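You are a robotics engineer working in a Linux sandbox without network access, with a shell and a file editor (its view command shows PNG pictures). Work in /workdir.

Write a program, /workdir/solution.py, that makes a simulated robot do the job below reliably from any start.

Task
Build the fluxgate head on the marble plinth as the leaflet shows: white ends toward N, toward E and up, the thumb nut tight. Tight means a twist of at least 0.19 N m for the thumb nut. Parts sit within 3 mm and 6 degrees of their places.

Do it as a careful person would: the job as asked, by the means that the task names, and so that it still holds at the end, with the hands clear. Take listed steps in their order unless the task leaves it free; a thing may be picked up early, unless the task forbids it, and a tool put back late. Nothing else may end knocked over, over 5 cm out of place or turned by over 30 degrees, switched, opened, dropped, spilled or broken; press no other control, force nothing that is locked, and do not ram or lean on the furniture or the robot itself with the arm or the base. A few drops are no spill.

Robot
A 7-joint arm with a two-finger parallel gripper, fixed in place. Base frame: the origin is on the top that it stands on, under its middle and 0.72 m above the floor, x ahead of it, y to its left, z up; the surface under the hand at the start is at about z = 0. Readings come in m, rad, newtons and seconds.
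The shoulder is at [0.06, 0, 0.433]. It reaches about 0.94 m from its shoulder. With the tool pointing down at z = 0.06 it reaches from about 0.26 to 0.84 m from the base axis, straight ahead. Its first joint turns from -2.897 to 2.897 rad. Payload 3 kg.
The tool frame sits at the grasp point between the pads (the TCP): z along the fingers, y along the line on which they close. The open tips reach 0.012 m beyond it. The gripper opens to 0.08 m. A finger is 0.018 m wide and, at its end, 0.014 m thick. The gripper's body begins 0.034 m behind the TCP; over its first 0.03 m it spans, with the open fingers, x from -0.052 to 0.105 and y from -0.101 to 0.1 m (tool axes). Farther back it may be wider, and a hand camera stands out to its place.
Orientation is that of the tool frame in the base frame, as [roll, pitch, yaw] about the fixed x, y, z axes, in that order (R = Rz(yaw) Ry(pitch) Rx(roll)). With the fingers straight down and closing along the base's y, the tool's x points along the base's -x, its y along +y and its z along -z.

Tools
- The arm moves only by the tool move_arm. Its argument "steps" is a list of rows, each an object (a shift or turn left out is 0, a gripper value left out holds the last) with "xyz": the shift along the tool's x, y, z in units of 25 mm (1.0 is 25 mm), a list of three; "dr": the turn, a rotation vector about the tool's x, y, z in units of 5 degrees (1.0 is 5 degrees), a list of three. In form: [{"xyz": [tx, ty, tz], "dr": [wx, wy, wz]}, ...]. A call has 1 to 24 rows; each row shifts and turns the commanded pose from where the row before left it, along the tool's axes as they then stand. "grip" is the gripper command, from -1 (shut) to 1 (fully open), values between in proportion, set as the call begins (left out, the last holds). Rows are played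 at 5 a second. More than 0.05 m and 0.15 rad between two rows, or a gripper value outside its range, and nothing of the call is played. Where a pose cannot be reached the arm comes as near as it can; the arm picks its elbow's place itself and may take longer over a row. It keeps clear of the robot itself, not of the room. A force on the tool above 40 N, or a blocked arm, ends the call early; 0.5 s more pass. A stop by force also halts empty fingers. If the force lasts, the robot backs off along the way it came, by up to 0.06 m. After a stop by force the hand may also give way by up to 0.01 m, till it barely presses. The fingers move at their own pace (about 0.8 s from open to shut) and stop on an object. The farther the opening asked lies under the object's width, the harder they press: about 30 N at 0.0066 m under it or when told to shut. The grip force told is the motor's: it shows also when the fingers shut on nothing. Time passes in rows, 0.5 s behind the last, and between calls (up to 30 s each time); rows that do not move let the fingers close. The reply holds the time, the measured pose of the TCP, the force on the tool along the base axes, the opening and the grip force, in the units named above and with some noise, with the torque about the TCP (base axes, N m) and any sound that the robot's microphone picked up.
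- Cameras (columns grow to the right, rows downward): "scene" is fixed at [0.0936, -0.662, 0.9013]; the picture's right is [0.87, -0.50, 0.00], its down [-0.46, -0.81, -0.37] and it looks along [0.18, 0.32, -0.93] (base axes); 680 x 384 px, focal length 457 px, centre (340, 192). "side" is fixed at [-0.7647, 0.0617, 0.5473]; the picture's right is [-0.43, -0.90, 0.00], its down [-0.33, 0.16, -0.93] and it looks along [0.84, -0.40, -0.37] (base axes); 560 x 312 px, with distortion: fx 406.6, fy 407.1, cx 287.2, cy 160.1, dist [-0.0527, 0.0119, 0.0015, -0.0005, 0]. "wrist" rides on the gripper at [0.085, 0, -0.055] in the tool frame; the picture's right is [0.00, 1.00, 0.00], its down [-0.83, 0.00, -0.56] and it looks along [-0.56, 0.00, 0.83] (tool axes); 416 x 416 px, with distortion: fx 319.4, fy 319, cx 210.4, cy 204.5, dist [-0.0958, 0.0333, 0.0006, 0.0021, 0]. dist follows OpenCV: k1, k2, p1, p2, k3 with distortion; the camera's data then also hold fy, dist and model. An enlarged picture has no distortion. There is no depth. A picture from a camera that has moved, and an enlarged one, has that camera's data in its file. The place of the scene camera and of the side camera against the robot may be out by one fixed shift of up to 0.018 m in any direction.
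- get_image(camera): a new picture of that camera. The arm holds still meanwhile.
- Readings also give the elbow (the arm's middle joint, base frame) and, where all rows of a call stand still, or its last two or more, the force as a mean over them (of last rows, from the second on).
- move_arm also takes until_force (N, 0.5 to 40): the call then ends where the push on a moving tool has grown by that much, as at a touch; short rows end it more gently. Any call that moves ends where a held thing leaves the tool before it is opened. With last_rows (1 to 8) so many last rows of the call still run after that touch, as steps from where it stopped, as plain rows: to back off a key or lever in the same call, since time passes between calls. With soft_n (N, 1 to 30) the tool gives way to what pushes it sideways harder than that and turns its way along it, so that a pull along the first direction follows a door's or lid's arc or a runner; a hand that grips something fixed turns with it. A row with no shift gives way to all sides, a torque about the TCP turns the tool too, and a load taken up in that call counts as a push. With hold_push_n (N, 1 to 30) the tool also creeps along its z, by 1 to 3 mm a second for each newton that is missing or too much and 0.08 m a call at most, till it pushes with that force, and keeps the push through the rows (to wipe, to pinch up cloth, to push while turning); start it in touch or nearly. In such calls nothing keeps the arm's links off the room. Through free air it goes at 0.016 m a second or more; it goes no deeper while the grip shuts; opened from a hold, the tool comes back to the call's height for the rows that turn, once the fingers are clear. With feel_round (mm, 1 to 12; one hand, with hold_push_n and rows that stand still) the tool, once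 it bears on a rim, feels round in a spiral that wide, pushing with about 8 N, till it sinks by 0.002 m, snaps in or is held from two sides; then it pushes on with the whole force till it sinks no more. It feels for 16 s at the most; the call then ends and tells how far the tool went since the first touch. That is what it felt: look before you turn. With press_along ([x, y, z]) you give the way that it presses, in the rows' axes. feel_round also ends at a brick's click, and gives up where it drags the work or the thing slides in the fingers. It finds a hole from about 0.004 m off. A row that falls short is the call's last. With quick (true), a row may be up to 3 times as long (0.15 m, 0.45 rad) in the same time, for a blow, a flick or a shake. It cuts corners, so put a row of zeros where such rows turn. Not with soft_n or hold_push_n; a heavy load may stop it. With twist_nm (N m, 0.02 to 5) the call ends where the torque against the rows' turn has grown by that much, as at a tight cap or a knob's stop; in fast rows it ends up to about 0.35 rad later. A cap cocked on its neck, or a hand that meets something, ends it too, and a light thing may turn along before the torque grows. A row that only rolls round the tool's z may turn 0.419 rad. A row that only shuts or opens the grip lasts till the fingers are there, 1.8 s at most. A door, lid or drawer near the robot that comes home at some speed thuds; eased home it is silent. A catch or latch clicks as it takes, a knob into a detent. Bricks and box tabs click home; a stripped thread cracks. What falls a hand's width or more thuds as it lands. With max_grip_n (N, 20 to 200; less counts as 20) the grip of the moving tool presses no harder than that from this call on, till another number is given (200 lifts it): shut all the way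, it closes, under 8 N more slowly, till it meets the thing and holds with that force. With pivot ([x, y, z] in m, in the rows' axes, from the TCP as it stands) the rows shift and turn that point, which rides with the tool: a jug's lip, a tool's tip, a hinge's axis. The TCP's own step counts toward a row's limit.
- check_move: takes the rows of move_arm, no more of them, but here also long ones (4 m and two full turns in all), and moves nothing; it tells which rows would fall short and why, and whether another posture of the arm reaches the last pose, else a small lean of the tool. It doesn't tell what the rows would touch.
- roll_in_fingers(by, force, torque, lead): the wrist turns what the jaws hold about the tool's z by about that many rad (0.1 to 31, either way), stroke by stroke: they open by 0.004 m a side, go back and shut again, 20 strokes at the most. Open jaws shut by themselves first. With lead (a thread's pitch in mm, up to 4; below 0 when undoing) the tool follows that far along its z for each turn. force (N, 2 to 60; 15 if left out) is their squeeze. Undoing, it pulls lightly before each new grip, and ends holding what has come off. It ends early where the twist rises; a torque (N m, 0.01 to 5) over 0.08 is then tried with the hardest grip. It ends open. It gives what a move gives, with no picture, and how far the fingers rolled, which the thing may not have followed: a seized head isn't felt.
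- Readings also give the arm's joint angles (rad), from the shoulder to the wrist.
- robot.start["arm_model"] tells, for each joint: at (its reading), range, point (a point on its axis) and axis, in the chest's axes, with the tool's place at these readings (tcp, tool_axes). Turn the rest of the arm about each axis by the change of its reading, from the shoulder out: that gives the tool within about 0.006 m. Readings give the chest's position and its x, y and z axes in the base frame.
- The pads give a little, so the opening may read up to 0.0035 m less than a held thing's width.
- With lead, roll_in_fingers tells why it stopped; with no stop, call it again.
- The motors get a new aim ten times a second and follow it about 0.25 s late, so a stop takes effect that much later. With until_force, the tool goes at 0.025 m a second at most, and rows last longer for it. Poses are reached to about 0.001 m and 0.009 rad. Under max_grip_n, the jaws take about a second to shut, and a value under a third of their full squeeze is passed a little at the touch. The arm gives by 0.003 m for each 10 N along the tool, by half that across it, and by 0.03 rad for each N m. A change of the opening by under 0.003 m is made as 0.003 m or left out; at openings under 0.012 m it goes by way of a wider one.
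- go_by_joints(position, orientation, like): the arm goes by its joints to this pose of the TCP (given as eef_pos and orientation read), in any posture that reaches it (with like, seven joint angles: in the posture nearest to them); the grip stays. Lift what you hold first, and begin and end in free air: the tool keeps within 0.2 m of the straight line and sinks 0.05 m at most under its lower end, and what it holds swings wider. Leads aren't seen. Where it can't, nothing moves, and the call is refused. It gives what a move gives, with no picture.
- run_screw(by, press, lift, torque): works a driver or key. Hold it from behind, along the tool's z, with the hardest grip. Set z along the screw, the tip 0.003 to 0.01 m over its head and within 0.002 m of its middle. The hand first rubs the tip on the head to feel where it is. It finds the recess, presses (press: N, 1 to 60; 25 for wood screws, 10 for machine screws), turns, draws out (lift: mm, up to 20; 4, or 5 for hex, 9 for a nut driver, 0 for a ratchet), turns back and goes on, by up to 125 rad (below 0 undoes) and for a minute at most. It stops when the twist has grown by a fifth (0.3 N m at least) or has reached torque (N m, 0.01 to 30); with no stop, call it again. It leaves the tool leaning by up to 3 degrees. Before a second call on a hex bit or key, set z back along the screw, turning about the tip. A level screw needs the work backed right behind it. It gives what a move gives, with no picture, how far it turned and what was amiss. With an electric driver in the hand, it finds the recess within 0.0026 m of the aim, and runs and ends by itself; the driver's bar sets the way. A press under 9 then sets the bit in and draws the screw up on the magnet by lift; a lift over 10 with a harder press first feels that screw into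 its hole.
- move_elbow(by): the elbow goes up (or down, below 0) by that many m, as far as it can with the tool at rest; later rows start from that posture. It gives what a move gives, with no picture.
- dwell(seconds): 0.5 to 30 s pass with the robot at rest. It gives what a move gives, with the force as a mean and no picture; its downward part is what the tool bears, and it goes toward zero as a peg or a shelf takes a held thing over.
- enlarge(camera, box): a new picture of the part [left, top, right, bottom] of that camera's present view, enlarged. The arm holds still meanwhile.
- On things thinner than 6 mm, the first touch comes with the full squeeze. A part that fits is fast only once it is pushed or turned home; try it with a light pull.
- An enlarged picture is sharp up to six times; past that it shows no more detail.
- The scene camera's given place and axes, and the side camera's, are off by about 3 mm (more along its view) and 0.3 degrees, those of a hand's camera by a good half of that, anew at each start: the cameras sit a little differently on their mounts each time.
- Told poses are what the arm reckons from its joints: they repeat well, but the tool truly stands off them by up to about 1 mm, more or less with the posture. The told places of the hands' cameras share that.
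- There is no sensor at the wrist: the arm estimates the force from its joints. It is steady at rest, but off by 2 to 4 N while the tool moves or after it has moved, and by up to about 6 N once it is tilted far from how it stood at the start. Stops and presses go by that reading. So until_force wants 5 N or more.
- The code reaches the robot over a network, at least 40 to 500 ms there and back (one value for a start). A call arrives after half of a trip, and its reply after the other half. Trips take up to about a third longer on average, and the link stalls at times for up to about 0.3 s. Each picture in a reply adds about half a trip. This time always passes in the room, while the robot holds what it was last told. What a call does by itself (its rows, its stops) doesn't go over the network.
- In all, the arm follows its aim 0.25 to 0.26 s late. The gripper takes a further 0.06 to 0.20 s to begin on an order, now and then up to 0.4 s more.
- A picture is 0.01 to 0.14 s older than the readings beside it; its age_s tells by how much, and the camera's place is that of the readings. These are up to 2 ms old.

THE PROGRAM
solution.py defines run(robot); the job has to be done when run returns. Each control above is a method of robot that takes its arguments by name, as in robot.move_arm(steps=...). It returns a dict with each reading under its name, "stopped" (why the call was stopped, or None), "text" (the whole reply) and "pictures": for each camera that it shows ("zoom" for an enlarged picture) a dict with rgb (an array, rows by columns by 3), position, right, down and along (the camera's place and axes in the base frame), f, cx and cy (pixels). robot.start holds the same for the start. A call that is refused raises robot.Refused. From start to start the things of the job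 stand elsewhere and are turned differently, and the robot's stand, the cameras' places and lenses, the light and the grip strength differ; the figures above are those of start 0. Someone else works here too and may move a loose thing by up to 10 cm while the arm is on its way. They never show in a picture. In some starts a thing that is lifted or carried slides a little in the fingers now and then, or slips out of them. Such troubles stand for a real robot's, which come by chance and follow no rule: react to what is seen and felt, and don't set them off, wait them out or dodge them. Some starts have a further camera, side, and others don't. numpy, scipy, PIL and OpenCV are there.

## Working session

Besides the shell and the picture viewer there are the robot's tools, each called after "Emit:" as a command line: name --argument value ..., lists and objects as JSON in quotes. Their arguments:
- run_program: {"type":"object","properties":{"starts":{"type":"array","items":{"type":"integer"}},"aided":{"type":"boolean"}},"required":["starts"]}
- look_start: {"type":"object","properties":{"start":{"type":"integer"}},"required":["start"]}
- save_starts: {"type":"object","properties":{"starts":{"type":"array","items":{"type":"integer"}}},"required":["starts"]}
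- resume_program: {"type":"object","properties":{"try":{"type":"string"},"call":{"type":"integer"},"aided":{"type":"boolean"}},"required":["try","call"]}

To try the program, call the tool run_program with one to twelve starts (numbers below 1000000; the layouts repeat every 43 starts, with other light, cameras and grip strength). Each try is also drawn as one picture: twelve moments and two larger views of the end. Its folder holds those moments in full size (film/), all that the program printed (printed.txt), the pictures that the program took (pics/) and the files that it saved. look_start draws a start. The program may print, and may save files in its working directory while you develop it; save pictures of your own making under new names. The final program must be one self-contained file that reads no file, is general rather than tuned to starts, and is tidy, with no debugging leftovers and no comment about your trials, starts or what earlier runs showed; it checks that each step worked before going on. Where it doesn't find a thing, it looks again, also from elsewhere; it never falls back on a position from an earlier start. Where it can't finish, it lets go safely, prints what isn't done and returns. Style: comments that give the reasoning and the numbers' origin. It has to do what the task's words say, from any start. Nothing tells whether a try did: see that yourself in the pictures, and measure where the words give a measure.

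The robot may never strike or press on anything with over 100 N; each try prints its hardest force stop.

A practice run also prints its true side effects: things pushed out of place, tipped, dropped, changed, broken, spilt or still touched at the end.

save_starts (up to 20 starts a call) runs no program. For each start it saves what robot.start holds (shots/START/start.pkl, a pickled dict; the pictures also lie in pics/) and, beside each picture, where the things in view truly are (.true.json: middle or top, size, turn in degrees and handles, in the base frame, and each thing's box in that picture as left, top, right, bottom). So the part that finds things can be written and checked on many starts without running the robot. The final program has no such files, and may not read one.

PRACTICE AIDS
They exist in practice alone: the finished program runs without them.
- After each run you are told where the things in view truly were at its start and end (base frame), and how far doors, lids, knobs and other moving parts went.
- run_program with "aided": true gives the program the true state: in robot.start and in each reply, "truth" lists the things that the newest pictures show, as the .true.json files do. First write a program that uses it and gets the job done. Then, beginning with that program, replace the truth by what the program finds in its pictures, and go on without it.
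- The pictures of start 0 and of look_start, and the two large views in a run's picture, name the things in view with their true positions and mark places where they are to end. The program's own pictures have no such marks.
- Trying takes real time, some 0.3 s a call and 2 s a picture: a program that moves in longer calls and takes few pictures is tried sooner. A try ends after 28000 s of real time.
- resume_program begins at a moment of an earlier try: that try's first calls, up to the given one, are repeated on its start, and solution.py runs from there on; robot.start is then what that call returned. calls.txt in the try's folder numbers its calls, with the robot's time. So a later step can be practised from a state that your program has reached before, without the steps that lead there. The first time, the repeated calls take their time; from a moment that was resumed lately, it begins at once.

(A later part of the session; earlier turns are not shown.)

Emit:
run_program --starts '[377,378,379,380,381,382,383,384,385,386]'

```text
start 377: the program ran to its end; ended at 809 s after 309 calls; force stops 0; side effects: none; picture: runs/062_start377/film.png
truly, at the start (base frame, m): marble plinth middle [0.134, 0.483, 0.05], turned 67.0 degrees; fluxgate sensor middle [0.108, 0.325, 0.008], turned 70.0 degrees; fluxgate sensor middle [0.254, 0.406, 0.008], turned 47.0 degrees; fluxgate sensor middle [0.205, 0.635, 0.043], turned 90.0 degrees; clamp strap middle [0.281, 0.75, 0.019], turned 163.0 degrees; thumb nut middle [0.186, 0.701, 0.007], turned -80.0 degrees; leaflet middle [-0.153, 0.469, 0.133], turned 76.0 degrees; sensor block middle [0.205, 0.635, 0.01], turned 90.0 degrees
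truly, at the end (base frame, m): marble plinth middle [0.058, 0.532, 0.05], turned 68.0 degrees; fluxgate sensor middle [0.058, 0.532, 0.052], turned 157.0 degrees; fluxgate sensor middle [0.058, 0.532, 0.069], turned 67.0 degrees; fluxgate sensor middle [0.04, 0.576, 0.082], turned 99.0 degrees; clamp strap middle [0.057, 0.533, 0.082], turned 113.0 degrees; thumb nut middle [0.077, 0.487, 0.093], turned -82.0 degrees; leaflet middle [-0.153, 0.469, 0.133], turned 76.0 degrees; sensor block middle [0.206, 0.634, 0.01], turned 90.0 degrees; strap rest middle [0.283, 0.75, 0.007], turned 162.0 degrees
Once more: the hand did not get through: stopped in row 4: the held thing left the tool; the commanded pose is now the measured one.
Once more: the hand did not get through: stopped in row 1: the held thing left the tool; the commanded pose is now the measured one.
Once more: the hand did not get through: stopped in row 5: the held thing left the tool; the commanded pose is now the measured one.
The head is built and the thumb nut is tight.

start 378: the program ran to its end; ended at 499 s after 222 calls; force stops 0; side effects: none; picture: runs/062_start378/film.png
truly, at the start (base frame, m): marble plinth middle [0.463, 0.47, 0.05], turned -152.0 degrees; fluxgate sensor middle [0.385, 0.296, 0.008], turned -56.0 degrees; fluxgate sensor middle [0.274, 0.417, 0.008], turned -174.0 degrees; fluxgate sensor middle [0.529, 0.621, 0.043], turned 38.0 degrees; clamp strap middle [0.625, 0.494, 0.019], turned 141.0 degrees; thumb nut middle [0.566, 0.574, 0.007], turned -154.0 degrees; strap rest middle [0.627, 0.493, 0.007], turned 141.0 degrees; sensor block middle [0.529, 0.621, 0.01], turned 38.0 degrees
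truly, at the end (base frame, m): marble plinth middle [0.463, 0.47, 0.05], turned -152.0 degrees; fluxgate sensor middle [0.463, 0.47, 0.052], turned -61.0 degrees; fluxgate sensor middle [0.463, 0.47, 0.069], turned -152.0 degrees; fluxgate sensor middle [0.449, 0.425, 0.082], turned 37.0 degrees; clamp strap middle [0.462, 0.468, 0.082], turned -107.0 degrees; thumb nut middle [0.477, 0.516, 0.093], turned -162.0 degrees; sensor block middle [0.528, 0.621, 0.01], turned 38.0 degrees; leaflet middle [0.31, 0.657, 0.133], turned 33.0 degrees; strap rest middle [0.627, 0.493, 0.007], turned 141.0 degrees
The head is built and the thumb nut is tight.

start 379: the program ran to its end; ended at 641 s after 265 calls; force stops 0; side effects: none; picture: runs/062_start379/film.png
truly, at the start (base frame, m): marble plinth middle [0.347, -0.225, 0.05], turned -133.0 degrees; fluxgate sensor middle [0.217, -0.367, 0.008], turned 116.0 degrees; fluxgate sensor middle [0.17, -0.238, 0.008], turned -99.0 degrees; fluxgate sensor middle [0.557, -0.301, 0.043], turned -10.0 degrees; clamp strap middle [0.484, -0.419, 0.019], turned 61.0 degrees; thumb nut middle [0.281, -0.493, 0.007], turned -5.0 degrees; leaflet middle [0.438, -0.004, 0.133], turned -27.0 degrees; sensor block middle [0.557, -0.301, 0.01], turned -10.0 degrees
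truly, at the end (base frame, m): marble plinth middle [0.347, -0.225, 0.05], turned -132.0 degrees; fluxgate sensor middle [0.347, -0.225, 0.052], turned -42.0 degrees; fluxgate sensor middle [0.347, -0.225, 0.069], turned -133.0 degrees; fluxgate sensor middle [0.349, -0.273, 0.082], turned -24.0 degrees; clamp strap middle [0.348, -0.228, 0.082], turned -87.0 degrees; thumb nut middle [0.345, -0.177, 0.093], turned 16.0 degrees; leaflet middle [0.438, -0.004, 0.133], turned -27.0 degrees; sensor block middle [0.557, -0.301, 0.01], turned -10.0 degrees; strap rest middle [0.483, -0.421, 0.007], turned 61.0 degrees
Once more: the green sensor has moved.
The head is built and the thumb nut is tight.

start 380: the program ran to its end; ended at 776 s after 312 calls; force stops 0; side effects: none; picture: runs/062_start380/film.png
truly, at the start (base frame, m): marble plinth middle [0.32, 0.324, 0.05], turned -124.0 degrees; fluxgate sensor middle [0.507, 0.307, 0.008], turned -99.0 degrees; fluxgate sensor middle [0.377, 0.122, 0.008], turned -40.0 degrees; fluxgate sensor middle [0.414, 0.503, 0.043], turned 96.0 degrees; clamp strap middle [0.543, 0.468, 0.019], turned 179.0 degrees; thumb nut middle [0.44, 0.421, 0.007], turned 78.0 degrees; leaflet middle [0.172, 0.498, 0.133], turned 63.0 degrees; sensor block middle [0.414, 0.503, 0.01], turned 96.0 degrees; strap rest middle [0.545, 0.468, 0.007], turned 179.0 degrees
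truly, at the end (base frame, m): marble plinth middle [0.32, 0.324, 0.05], turned -124.0 degrees; fluxgate sensor middle [0.32, 0.324, 0.052], turned -34.0 degrees; fluxgate sensor middle [0.32, 0.324, 0.069], turned -124.0 degrees; fluxgate sensor middle [0.33, 0.277, 0.082], turned 67.0 degrees; clamp strap middle [0.321, 0.323, 0.082], turned -79.0 degrees; thumb nut middle [0.311, 0.372, 0.093], turned 78.0 degrees; leaflet middle [0.172, 0.498, 0.133], turned 63.0 degrees; sensor block middle [0.414, 0.503, 0.01], turned 96.0 degrees; strap rest middle [0.545, 0.468, 0.007], turned 179.0 degrees
Once more: the arm did not get there: the held thing left the tool; the commanded pose is now the measured one.
Once more: the blue sensor did not go in.
The head is built and the thumb nut is tight.

start 381: the program ran to its end; ended at 737 s after 333 calls; force stops 0; side effects: none; picture: runs/062_start381/film.png
truly, at the start (base frame, m): marble plinth middle [0.465, -0.02, 0.05], turned 2.0 degrees; fluxgate sensor middle [0.307, 0.022, 0.008], turned 117.0 degrees; fluxgate sensor middle [0.283, -0.217, 0.008], turned -47.0 degrees; fluxgate sensor middle [0.623, -0.026, 0.043], turned -18.0 degrees; clamp strap middle [0.741, -0.094, 0.019], turned 86.0 degrees; thumb nut middle [0.323, -0.108, 0.007], turned 40.0 degrees
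truly, at the end (base frame, m): marble plinth middle [0.465, -0.02, 0.05], turned 2.0 degrees; fluxgate sensor middle [0.465, -0.019, 0.052], turned 92.0 degrees; fluxgate sensor middle [0.465, -0.02, 0.069], turned 2.0 degrees; fluxgate sensor middle [0.498, 0.016, 0.082], turned -10.0 degrees; clamp strap middle [0.467, -0.018, 0.082], turned 47.0 degrees; thumb nut middle [0.432, -0.055, 0.093], turned 176.0 degrees; sensor block middle [0.623, -0.026, 0.01], turned -17.0 degrees; leaflet middle [0.505, 0.224, 0.133], turned 6.0 degrees; strap rest middle [0.741, -0.096, 0.007], turned 86.0 degrees
Once more: the hand did not get through: stopped in row 1: the held thing left the tool; the commanded pose is now the measured one.
Once more: the hand did not get through: stopped in row 2: the held thing left the tool; the commanded pose is now the measured one.
Once more: the hand did not get through: stopped in row 5: the held thing left the tool; the commanded pose is now the measured one.
Once more: the hand did not get through: stopped in row 1: the held thing left the tool; the commanded pose is now the measured one.
The head is built and the thumb nut is tight.

start 382: the program ran to its end; ended at 522 s after 220 calls; force stops 0; side effects: none; picture: runs/062_start382/film.png
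truly, at the start (base frame, m): marble plinth middle [0.066, -0.477, 0.05], turned -66.0 degrees; fluxgate sensor middle [-0.047, -0.323, 0.008], turned -161.0 degrees; fluxgate sensor middle [0.005, -0.233, 0.008], turned 166.0 degrees; fluxgate sensor middle [0.218, -0.639, 0.043], turned -63.0 degrees; clamp strap middle [0.086, -0.771, 0.019], turned 29.0 degrees; thumb nut middle [0.029, -0.631, 0.007], turned -165.0 degrees; leaflet middle [0.328, -0.317, 0.133], turned -77.0 degrees
truly, at the end (base frame, m): marble plinth middle [0.065, -0.476, 0.05], turned -66.0 degrees; fluxgate sensor middle [0.065, -0.477, 0.052], turned 24.0 degrees; fluxgate sensor middle [0.065, -0.476, 0.069], turned -66.0 degrees; fluxgate sensor middle [0.11, -0.494, 0.082], turned -71.0 degrees; clamp strap middle [0.067, -0.477, 0.082], turned -21.0 degrees; thumb nut middle [0.02, -0.459, 0.093], turned 179.0 degrees; sensor block middle [0.218, -0.639, 0.01], turned -63.0 degrees; leaflet middle [0.328, -0.317, 0.133], turned -77.0 degrees; strap rest middle [0.084, -0.772, 0.007], turned 29.0 degrees
The head is built and the thumb nut is tight.

start 383: the program ran to its end; ended at 552 s after 224 calls; force stops 0; side effects: none; picture: runs/062_start383/film.png
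truly, at the start (base frame, m): marble plinth middle [0.453, -0.122, 0.05], turned 116.0 degrees; fluxgate sensor middle [0.194, -0.062, 0.008], turned -58.0 degrees; fluxgate sensor middle [0.282, -0.191, 0.008], turned -29.0 degrees; fluxgate sensor middle [0.589, -0.041, 0.043], turned 26.0 degrees; clamp strap middle [0.629, -0.153, 0.019], turned 129.0 degrees; thumb nut middle [0.408, 0.066, 0.007], turned -89.0 degrees; strap rest middle [0.631, -0.155, 0.007], turned 129.0 degrees; sensor block middle [0.589, -0.041, 0.01], turned 26.0 degrees
truly, at the end (base frame, m): marble plinth middle [0.453, -0.122, 0.05], turned 116.0 degrees; fluxgate sensor middle [0.453, -0.122, 0.052], turned -154.0 degrees; fluxgate sensor middle [0.453, -0.122, 0.069], turned 116.0 degrees; fluxgate sensor middle [0.408, -0.107, 0.082], turned 5.0 degrees; clamp strap middle [0.451, -0.121, 0.082], turned 161.0 degrees; thumb nut middle [0.498, -0.138, 0.093], turned -134.0 degrees; sensor block middle [0.589, -0.041, 0.01], turned 26.0 degrees; strap rest middle [0.631, -0.155, 0.007], turned 129.0 degrees; leaflet middle [0.433, 0.238, 0.133], turned 14.0 degrees
The head is built and the thumb nut is tight.

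start 384: the program ran to its end; ended at 672 s after 363 calls; force stops 0; side effects: none; picture: runs/062_start384/film.png
truly, at the start (base frame, m): marble plinth middle [0.341, -0.407, 0.05], turned -40.0 degrees; fluxgate sensor middle [0.229, -0.512, 0.008], turned -176.0 degrees; fluxgate sensor middle [0.382, -0.289, 0.008], turned 153.0 degrees; fluxgate sensor middle [0.47, -0.321, 0.043], turned -39.0 degrees; clamp strap middle [0.413, -0.594, 0.019], turned 15.0 degrees; thumb nut middle [0.578, -0.272, 0.007], turned -139.0 degrees; sensor block middle [0.47, -0.321, 0.01], turned -39.0 degrees; leaflet middle [0.428, -0.058, 0.133], turned -43.0 degrees; strap rest middle [0.411, -0.594, 0.007], turned 15.0 degrees
truly, at the end (base frame, m): marble plinth middle [0.341, -0.407, 0.05], turned -40.0 degrees; fluxgate sensor middle [0.341, -0.407, 0.052], turned 50.0 degrees; fluxgate sensor middle [0.34, -0.407, 0.069], turned -40.0 degrees; fluxgate sensor middle [0.388, -0.403, 0.082], turned -48.0 degrees; clamp strap middle [0.343, -0.407, 0.082], turned 5.0 degrees; thumb nut middle [0.386, -0.249, 0.007], turned -114.0 degrees; sensor block middle [0.47, -0.321, 0.01], turned -39.0 degrees; leaflet middle [0.428, -0.058, 0.133], turned -43.0 degrees; strap rest middle [0.412, -0.595, 0.007], turned 15.0 degrees
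Once more: the arm did not get there: the held thing left the tool; the commanded pose is now the measured one.
Once more: the hand did not get through: stopped in row 4: the held thing left the tool; the commanded pose is now the measured one.
Once more: the arm did not get there: it found no way there; nothing moved.
Once more: the arm did not get there: it found no way there; nothing moved.
Once more: the arm did not get there: it found no way there; nothing moved.
Once more: the arm did not get there: it found no way there; nothing moved.
Once more: the arm did not get there: it found no way there; nothing moved.
Once more: the arm did not get there: it found no way there; nothing moved.
Once more: the arm did not get there: it found no way there; nothing moved.
Once more: the arm did not get there: it found no way there; nothing moved.
Once more: the arm did not get there: it found no way there; nothing moved.
Once more: the arm did not get there: it found no way there; nothing moved.
Once more: the arm did not get there: it found no way there; nothing moved.
Once more: the arm did not get there: it found no way there; nothing moved.
Once more: the arm did not get there: it found no way there; nothing moved.
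Once more: the arm did not get there: it found no way there; nothing moved.
Once more: the arm did not get there: it found no way there; nothing moved.
Once more: the arm did not get there: it found no way there; nothing moved.
Once more: the arm did not get there: it found no way there; nothing moved.
Once more: the arm did not get there: it found no way there; nothing moved.
Once more: the arm did not get there: it found no way there; nothing moved.
Once more: the arm did not get there: it found no way there; nothing moved.
Once more: the arm did not get there: it found no way there; nothing moved.
Once more: the arm did not get there: it found no way there; nothing moved.
Once more: the arm did not get there: it found no way there; nothing moved.
Once more: the arm did not get there: it found no way there; nothing moved.
Once more: the arm did not get there: it found no way there; nothing moved.
Once more: the arm did not get there: it found no way there; nothing moved.
Once more: the arm did not get there: it found no way there; nothing moved.
Stopped: the thumb nut could not be put in.
Not done: thumb nut.

start 385: the program ran to its end; ended at 536 s after 243 calls; force stops 0; side effects: none; picture: runs/062_start385/film.png
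truly, at the start (base frame, m): marble plinth middle [0.25, -0.389, 0.05], turned 59.0 degrees; fluxgate sensor middle [0.006, -0.363, 0.008], turned -28.0 degrees; fluxgate sensor middle [0.098, -0.285, 0.008], turned 99.0 degrees; fluxgate sensor middle [0.305, -0.251, 0.043], turned -1.0 degrees; clamp strap middle [0.507, -0.414, 0.019], turned 31.0 degrees; thumb nut middle [0.301, -0.527, 0.007], turned -152.0 degrees; sensor block middle [0.305, -0.251, 0.01], turned -1.0 degrees; strap rest middle [0.506, -0.415, 0.007], turned 31.0 degrees
truly, at the end (base frame, m): marble plinth middle [0.25, -0.389, 0.05], turned 59.0 degrees; fluxgate sensor middle [0.25, -0.389, 0.052], turned 148.0 degrees; fluxgate sensor middle [0.25, -0.389, 0.069], turned 59.0 degrees; fluxgate sensor middle [0.239, -0.342, 0.082], turned -14.0 degrees; clamp strap middle [0.249, -0.386, 0.082], turned 104.0 degrees; thumb nut middle [0.261, -0.435, 0.093], turned -163.0 degrees; sensor block middle [0.305, -0.251, 0.01], turned -1.0 degrees; strap rest middle [0.505, -0.415, 0.007], turned 31.0 degrees; leaflet middle [0.378, -0.076, 0.133], turned -33.0 degrees
Once more: the hand did not get through: stopped in row 2: the held thing left the tool; the commanded pose is now the measured one.
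The head is built and the thumb nut is tight.

start 386: the program ran to its end; ended at 28 s after 15 calls; force stops 0; side effects: none; picture: runs/062_start386/film.png
truly, at the start (base frame, m): marble plinth middle [0.098, -0.525, 0.05], turned -86.0 degrees; fluxgate sensor middle [-0.044, -0.338, 0.008], turned -127.0 degrees; fluxgate sensor middle [0.272, -0.454, 0.008], turned 110.0 degrees; fluxgate sensor middle [0.325, -0.542, 0.043], turned -69.0 degrees; clamp strap middle [0.193, -0.744, 0.019], turned 49.0 degrees; thumb nut middle [0.254, -0.624, 0.007], turned -10.0 degrees; leaflet middle [0.439, -0.347, 0.133], turned -46.0 degrees; sensor block middle [0.325, -0.542, 0.01], turned -69.0 degrees
truly, at the end (base frame, m): marble plinth middle [0.098, -0.525, 0.05], turned -86.0 degrees; fluxgate sensor middle [-0.044, -0.338, 0.008], turned -127.0 degrees; fluxgate sensor middle [0.272, -0.454, 0.008], turned 110.0 degrees; fluxgate sensor middle [0.325, -0.542, 0.043], turned -69.0 degrees; clamp strap middle [0.193, -0.744, 0.019], turned 49.0 degrees; thumb nut middle [0.254, -0.624, 0.007], turned -10.0 degrees; strap rest middle [0.192, -0.745, 0.007], turned 49.0 degrees; sensor block middle [0.325, -0.542, 0.01], turned -69.0 degrees; leaflet middle [0.439, -0.347, 0.133], turned -46.0 degrees
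Stopped: there is no free way for the arm.
Not done: red sensor, green sensor, blue sensor, clamp strap, thumb nut.
```

View /workdir/runs/062_start386/film.png

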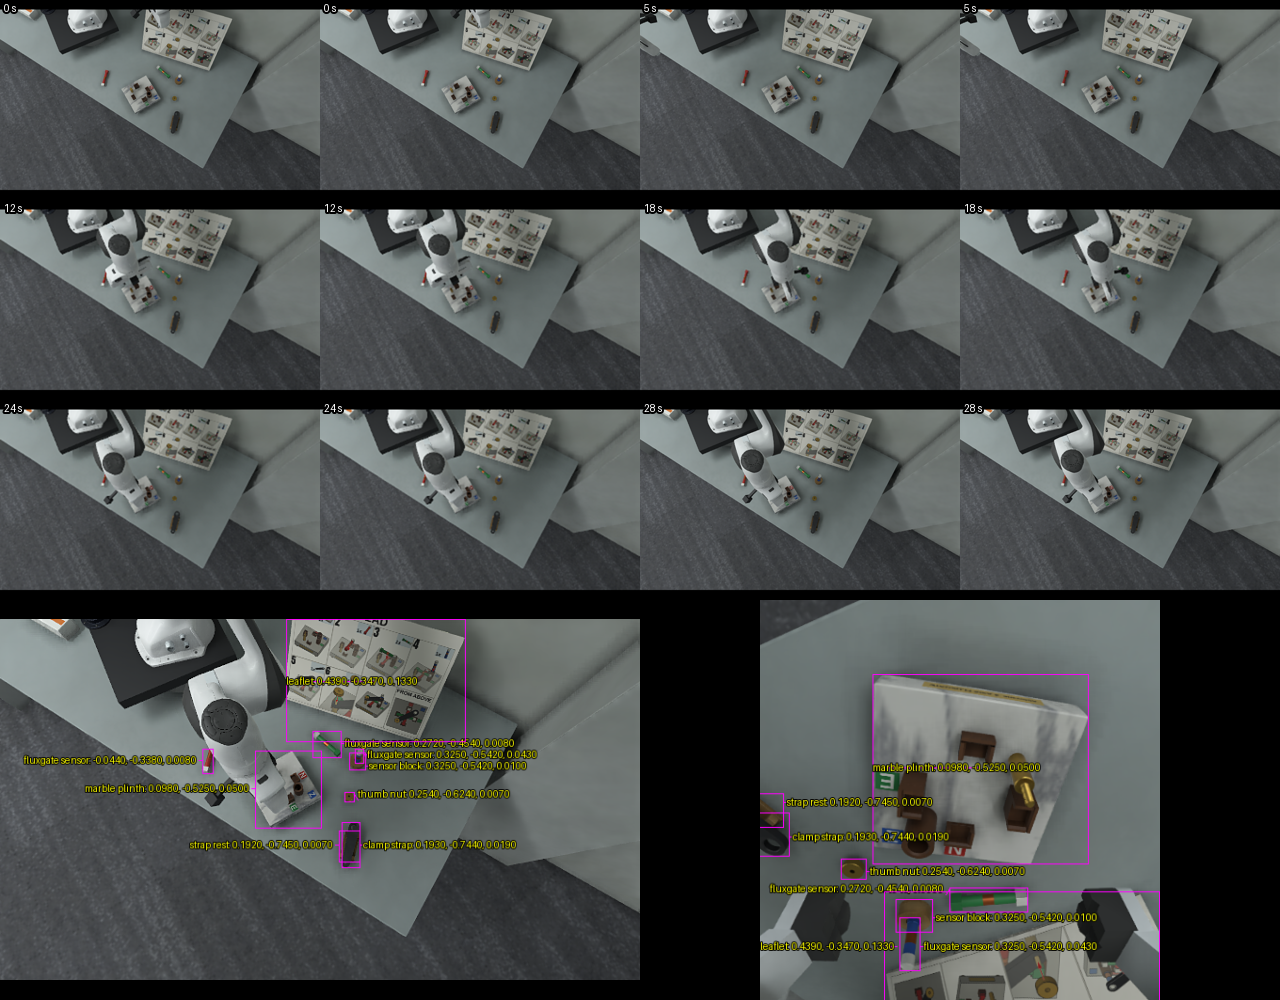

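Emit:
save_starts --starts '[384,386]'

```text
shots/384: start.pkl, pics/000_scene.true.json, pics/000_wrist.true.json, pics/000_side.true.json
shots/386: start.pkl, pics/000_scene.true.json, pics/000_wrist.true.json, pics/000_side.true.json
```

```bash
cd /workdir && cat runs/062_start386/calls.txt | tr '\n' ';'; ls runs/062_start386/pics | grep png | tr '\n' ' '; echo; sed -n '178,365p' runs/062_start384/calls.txt | awk '{printf "%s:%s ",$1,substr($4,1,3)}' | cut -c1-1100; ls runs/062_start384/pics | grep png | tail -22 | tr '\n' ' '
```

```text
1 2.7 s go_by_joints;2 4.8 s go_by_joints;3 5.0 s get_image;4 9.8 s go_by_joints;5 11.9 s go_by_joints;6 13.0 s dwell;7 13.1 s enlarge;8 16.5 s go_by_joints;9 17.7 s dwell;10 17.8 s enlarge;11 23.7 s go_by_joints;12 24.8 s dwell;13 24.9 s enlarge;14 26.7 s dwell;15 27.7 s move_arm;000_scene.png 000_side.png 000_wrist.png 003_scene.png 008_zoom.png 012_zoom.png 016_zoom.png 
178:dwe 179:enl 180:enl 181:mov 182:mov 183:mov 184:mov 185:mov 186:dwe 187:enl 188:enl 189:go_ 190:go_ 191:dwe 192:enl 193:che 194:mov 195:mov 196:dwe 197:enl 198:mov 199:mov 200:mov 201:mov 202:mov 203:dwe 204:enl 205:mov 206:go_ 207:go_ 208:go_ 209:mov 210:mov 211:mov 212:mov 213:mov 214:mov 215:go_ 216:go_ 217:go_ 218:dwe 219:enl 220:che 221:mov 222:mov 223:dwe 224:enl 225:mov 226:mov 227:mov 228:mov 229:mov 230:dwe 231:mov 232:mov 233:go_ 234:go_ 235:get 236:mov 237:go_ 238:go_ 239:dwe 240:enl 241:go_ 242:dwe 243:enl 244:go_ 245:dwe 246:enl 247:go_ 248:go_ 249:che 250:mov 251:mov 252:dwe 253:enl 254:mov 255:mov 256:mov 257:mov 258:mov 259:dwe 260:enl 261:mov 262:go_ 263:go_ 264:go_ 265:go_ 266:mov 267:mov 268:mov 269:mov 270:mov 271:mov 272:mov 273:go_ 274:go_ 275:dwe 276:enl 277:go_ 278:dwe 279:enl 280:go_ 281:dwe 282:enl 283:go_ 284:go_ 285:go_ 286:dwe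 287:enl 288:che 289:mov 290:mov 291:dwe 292:enl 293:mov 294:mov 295:mov 296:mov 297:mov 298:dwe 299:enl 300:mov 301:dwe 302:dwe 303:dwe 304:dwe 305:dwe 306:dwe 307:dwe 308:dwe 309:dwe 310:dwe 311:dwe 312:dwe 313:dwe 314:dwe 315:
209_zoom.png 212_zoom.png 213_zoom.png 221_zoom.png 222_zoom.png 226_zoom.png 232_zoom.png 239_zoom.png 256_zoom.png 261_zoom.png 273_scene.png 278_zoom.png 281_zoom.png 285_zoom.png 292_zoom.png 300_zoom.png 317_zoom.png 320_zoom.png 324_zoom.png 329_zoom.png 334_zoom.png 342_zoom.png 
```

```bash
cd /workdir && wc -l src/*.py && cat src/c_arm.py
```

```text
  383 src/a_shapes.py
  249 src/b_vision.py
  161 src/c_arm.py
  343 src/d_plan.py
  653 src/e_job.py
 1789 total


# ---------------------------------------------------------------- the arm

# The pads slip on the nut's knurl at about 0.012 N m for each newton of grip, and so act as a clutch.
SQUEEZE = 30


def pose_of(reply):
    return frame(reply['eef_pos'], Rotation.from_euler('xyz', reply['orientation']).as_rotvec())


class Chain:
    """The arm's joints, as the robot's own model tells them."""

    def __init__(self, start):
        model = start['arm_model']
        chest = frame(start['chest position'])
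        chest[:3, :3] = np.transpose(start['chest axes'])
        self.at, self.limits = np.array(model['at']), np.array(model['range'])
        self.points = apply(chest, model['point'])
        self.axes = model['axis'] @ chest[:3, :3].T / norm(model['axis'], axis=1, keepdims=True)
        self.tool = pose_of(start)
        self.shoulder = self.points[0]

    def place(self, joints):
        """The tool's pose, and each joint's point and axis."""
        pose, points, axes = np.eye(4), [], []
        for point, axis, turn in zip(self.points, self.axes, joints - self.at):
            points.append(apply(pose, point))
            axes.append(pose[:3, :3] @ axis)
            about = frame(turn=axis * turn)
            about[:3, 3] = point - about[:3, :3] @ point
            pose = pose @ about
        return pose @ self.tool, np.array(points), np.array(axes)

    def bearing(self, point):
        return np.arctan2(*(point - self.shoulder)[1::-1])

    def guess(self, pose, swivel=0.0):
        """A posture to solve from, with the elbow straight up or swung aside."""
        bearing, middle = self.bearing(pose[:3, 3]), self.limits[6].mean()
        wrist = middle + (bearing - yaw_of(pose) - middle) % (2 * np.pi) - np.pi
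        return np.array([bearing - 0.7 * swivel, 0.4, swivel, 2.0, 0, np.pi - 2.4, wrist])

    def spans(self, pose):
        """Whether the arm is long enough: 0.72 m to the wrist, which is 0.21 m behind the TCP and 0.088 m aside."""
        *across, along = apply(inv(pose), self.shoulder) + 0.21 * UP
        return np.hypot(norm(across) - 0.088, along) < 0.72

    def solve(self, pose, joints, slack=0.03):
        """Joint angles for a pose near the given ones, the third joint kept; None if out of reach."""
        if not self.spans(pose):
            return None
        joints, free = np.array(joints, float), [0, 1, 3, 4, 5, 6]
        for _ in range(25):
            tool, points, axes = self.place(joints)
            miss = np.r_[pose[:3, 3] - tool[:3, 3], 0.3 * turn_of(pose @ inv(tool))]    # 1 rad as 0.3 m
            if norm(miss) < 0.3 * MM:
                return joints if self.slack(joints) > slack else None
            jacobian = np.c_[np.cross(axes, tool[:3, 3] - points), 0.3 * axes][free]
            step = np.linalg.solve(jacobian @ jacobian.T + 1e-5 * np.eye(6), jacobian @ miss)
            joints[free] += step / max(1, np.abs(step).max() / 0.4)
        return None

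    def slack(self, joints):
        """How far (rad) the joints are from their limits, and the elbow from straight (0.47 rad)."""
        return min((joints - self.limits[:, 0]).min(), (self.limits[:, 1] - joints).min(), joints[3] - 0.55)

    def balls(self, joints):
        """Balls that hold the upper arm, the forearm and the wrist."""
        tool, points, _ = self.place(joints)
        spine = np.array([*points[[1, 2, 3, 4]], apply(tool, (0, 0, -0.22)), apply(tool, (0, 0, -0.13))])
        radii = np.array([0.08, 0.08, 0.1, 0.1, 0.055, 0.05])
        return (np.linspace(spine[:-1], spine[1:], 6).reshape(-1, 3), np.linspace(radii[:-1], radii[1:], 6).ravel())


class Arm:
    """Moves the tool to poses, and keeps the newest readings."""

    def __init__(self, robot):
        self.robot = robot
        self.chain = Chain(robot.start)
        self.note(robot.start)

    def note(self, reply):
        self.reply, self.pose = reply, pose_of(reply)
        self.joints, self.opening = np.array(reply['joint angles']), reply['grip_width']
        return reply['stopped']

    def rows(self, path, step):
        """From the measured pose, so that each move makes up for what friction left over from the last."""
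        poses = [self.pose] + stations([self.pose, *path], step)
        changes = [inv(a) @ b for a, b in zip(poses, poses[1:])]
        return [{'xyz': (c[:3, 3] / 0.025).tolist(), 'dr': (turn_of(c) / (5 * DEG)).tolist()} for c in changes]

    def can_follow(self, *path):
        return not self.robot.check_move(steps=self.rows(path, 0.03)[:24]).get('would fall short')

    def play(self, path, step, **options):
        """Gives the reason if the move was stopped."""
        rows = self.rows(path, step)
        for first in range(0, len(rows), 24):
            if self.note(self.robot.move_arm(steps=rows[first:first + 24], **options)):
                break
        return self.reply['stopped']

    def move(self, *path, step=0.025, **options):
        """Straight legs through free air."""
        stopped = self.play(path, step, **options)
        if stopped or not near(self.pose, path[-1], 0.005):
            raise Setback(f'the hand did not get through: {stopped or "it fell short"}')

    def creep(self, *path):
        """Close to other things: at 25 mm/s, and ready to stop at a touch. The force reads up to 6 N off."""
        self.move(*path, until_force=10.0)

    def feel(self, *path, force=7.0):
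        """Along a path until something resists. A stop comes 0.25 s late: at 7 mm/s that adds some 5 N."""
        return self.play(path, 1.4 * MM, until_force=force)

    def feel_round(self):
        """Presses down lightly and lets the robot seek the opening in a spiral, but not shove the plinth."""
        self.note(self.robot.move_arm(steps=[{}] * 5, hold_push_n=8, feel_round=4, until_force=20.0,
                                      press_along=(-self.pose[2, :3]).tolist()))

    def roll(self, by, torque):
        """Turns the thumb nut on, stroke by stroke, till the torque is felt. Gives how far the fingers went."""
        self.note(self.robot.roll_in_fingers(by=by, force=SQUEEZE, lead=PITCH / MM, torque=torque))
        return self.reply['fingers rolled']

    def nudge(self, turn):
        """Grips, turns about the tool's z and lets go. Gives the twist that stood against the turn.

        The joints' friction adds to the reading, but stays as it is while only the fingers open.
        """
        self.note(self.robot.move_arm(steps=[{}] * 8 + [{'dr': [0, 0, turn / (5 * DEG)]}], grip=-1))
        loaded = np.array(self.reply['ft_torque'])
        self.open_to(self.opening + 0.012)
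        return (self.reply['ft_torque'] - loaded) @ self.pose[:3, 2]

    def swing(self, joints, pose=None):
        """By the joints, in legs short enough for the robot to take the way that was checked."""
        legs = np.linspace(self.joints, joints, int(np.abs(joints - self.joints)[:6].max()) + 2)[1:]
        for leg in legs:
            end = pose if pose is not None and np.allclose(leg, joints) else self.chain.place(leg)[0]
            try:
                stopped = self.note(self.robot.go_by_joints(
                    position=end[:3, 3].tolist(), like=leg.tolist(),
                    orientation=Rotation.from_matrix(end[:3, :3]).as_euler('xyz').tolist()))
            except self.robot.Refused as refusal:
                stopped = refusal
            if stopped:
                raise Setback(f'the arm did not get there: {stopped}')

    def open_to(self, opening):
        """0 shuts. The rows give the fingers the 1.2 s that they may take."""
        self.note(self.robot.move_arm(steps=[{}] * 4, grip=min(opening / 0.04 - 1, 1.0)))

    def rest(self):
        self.note(self.robot.dwell(seconds=0.5))
```

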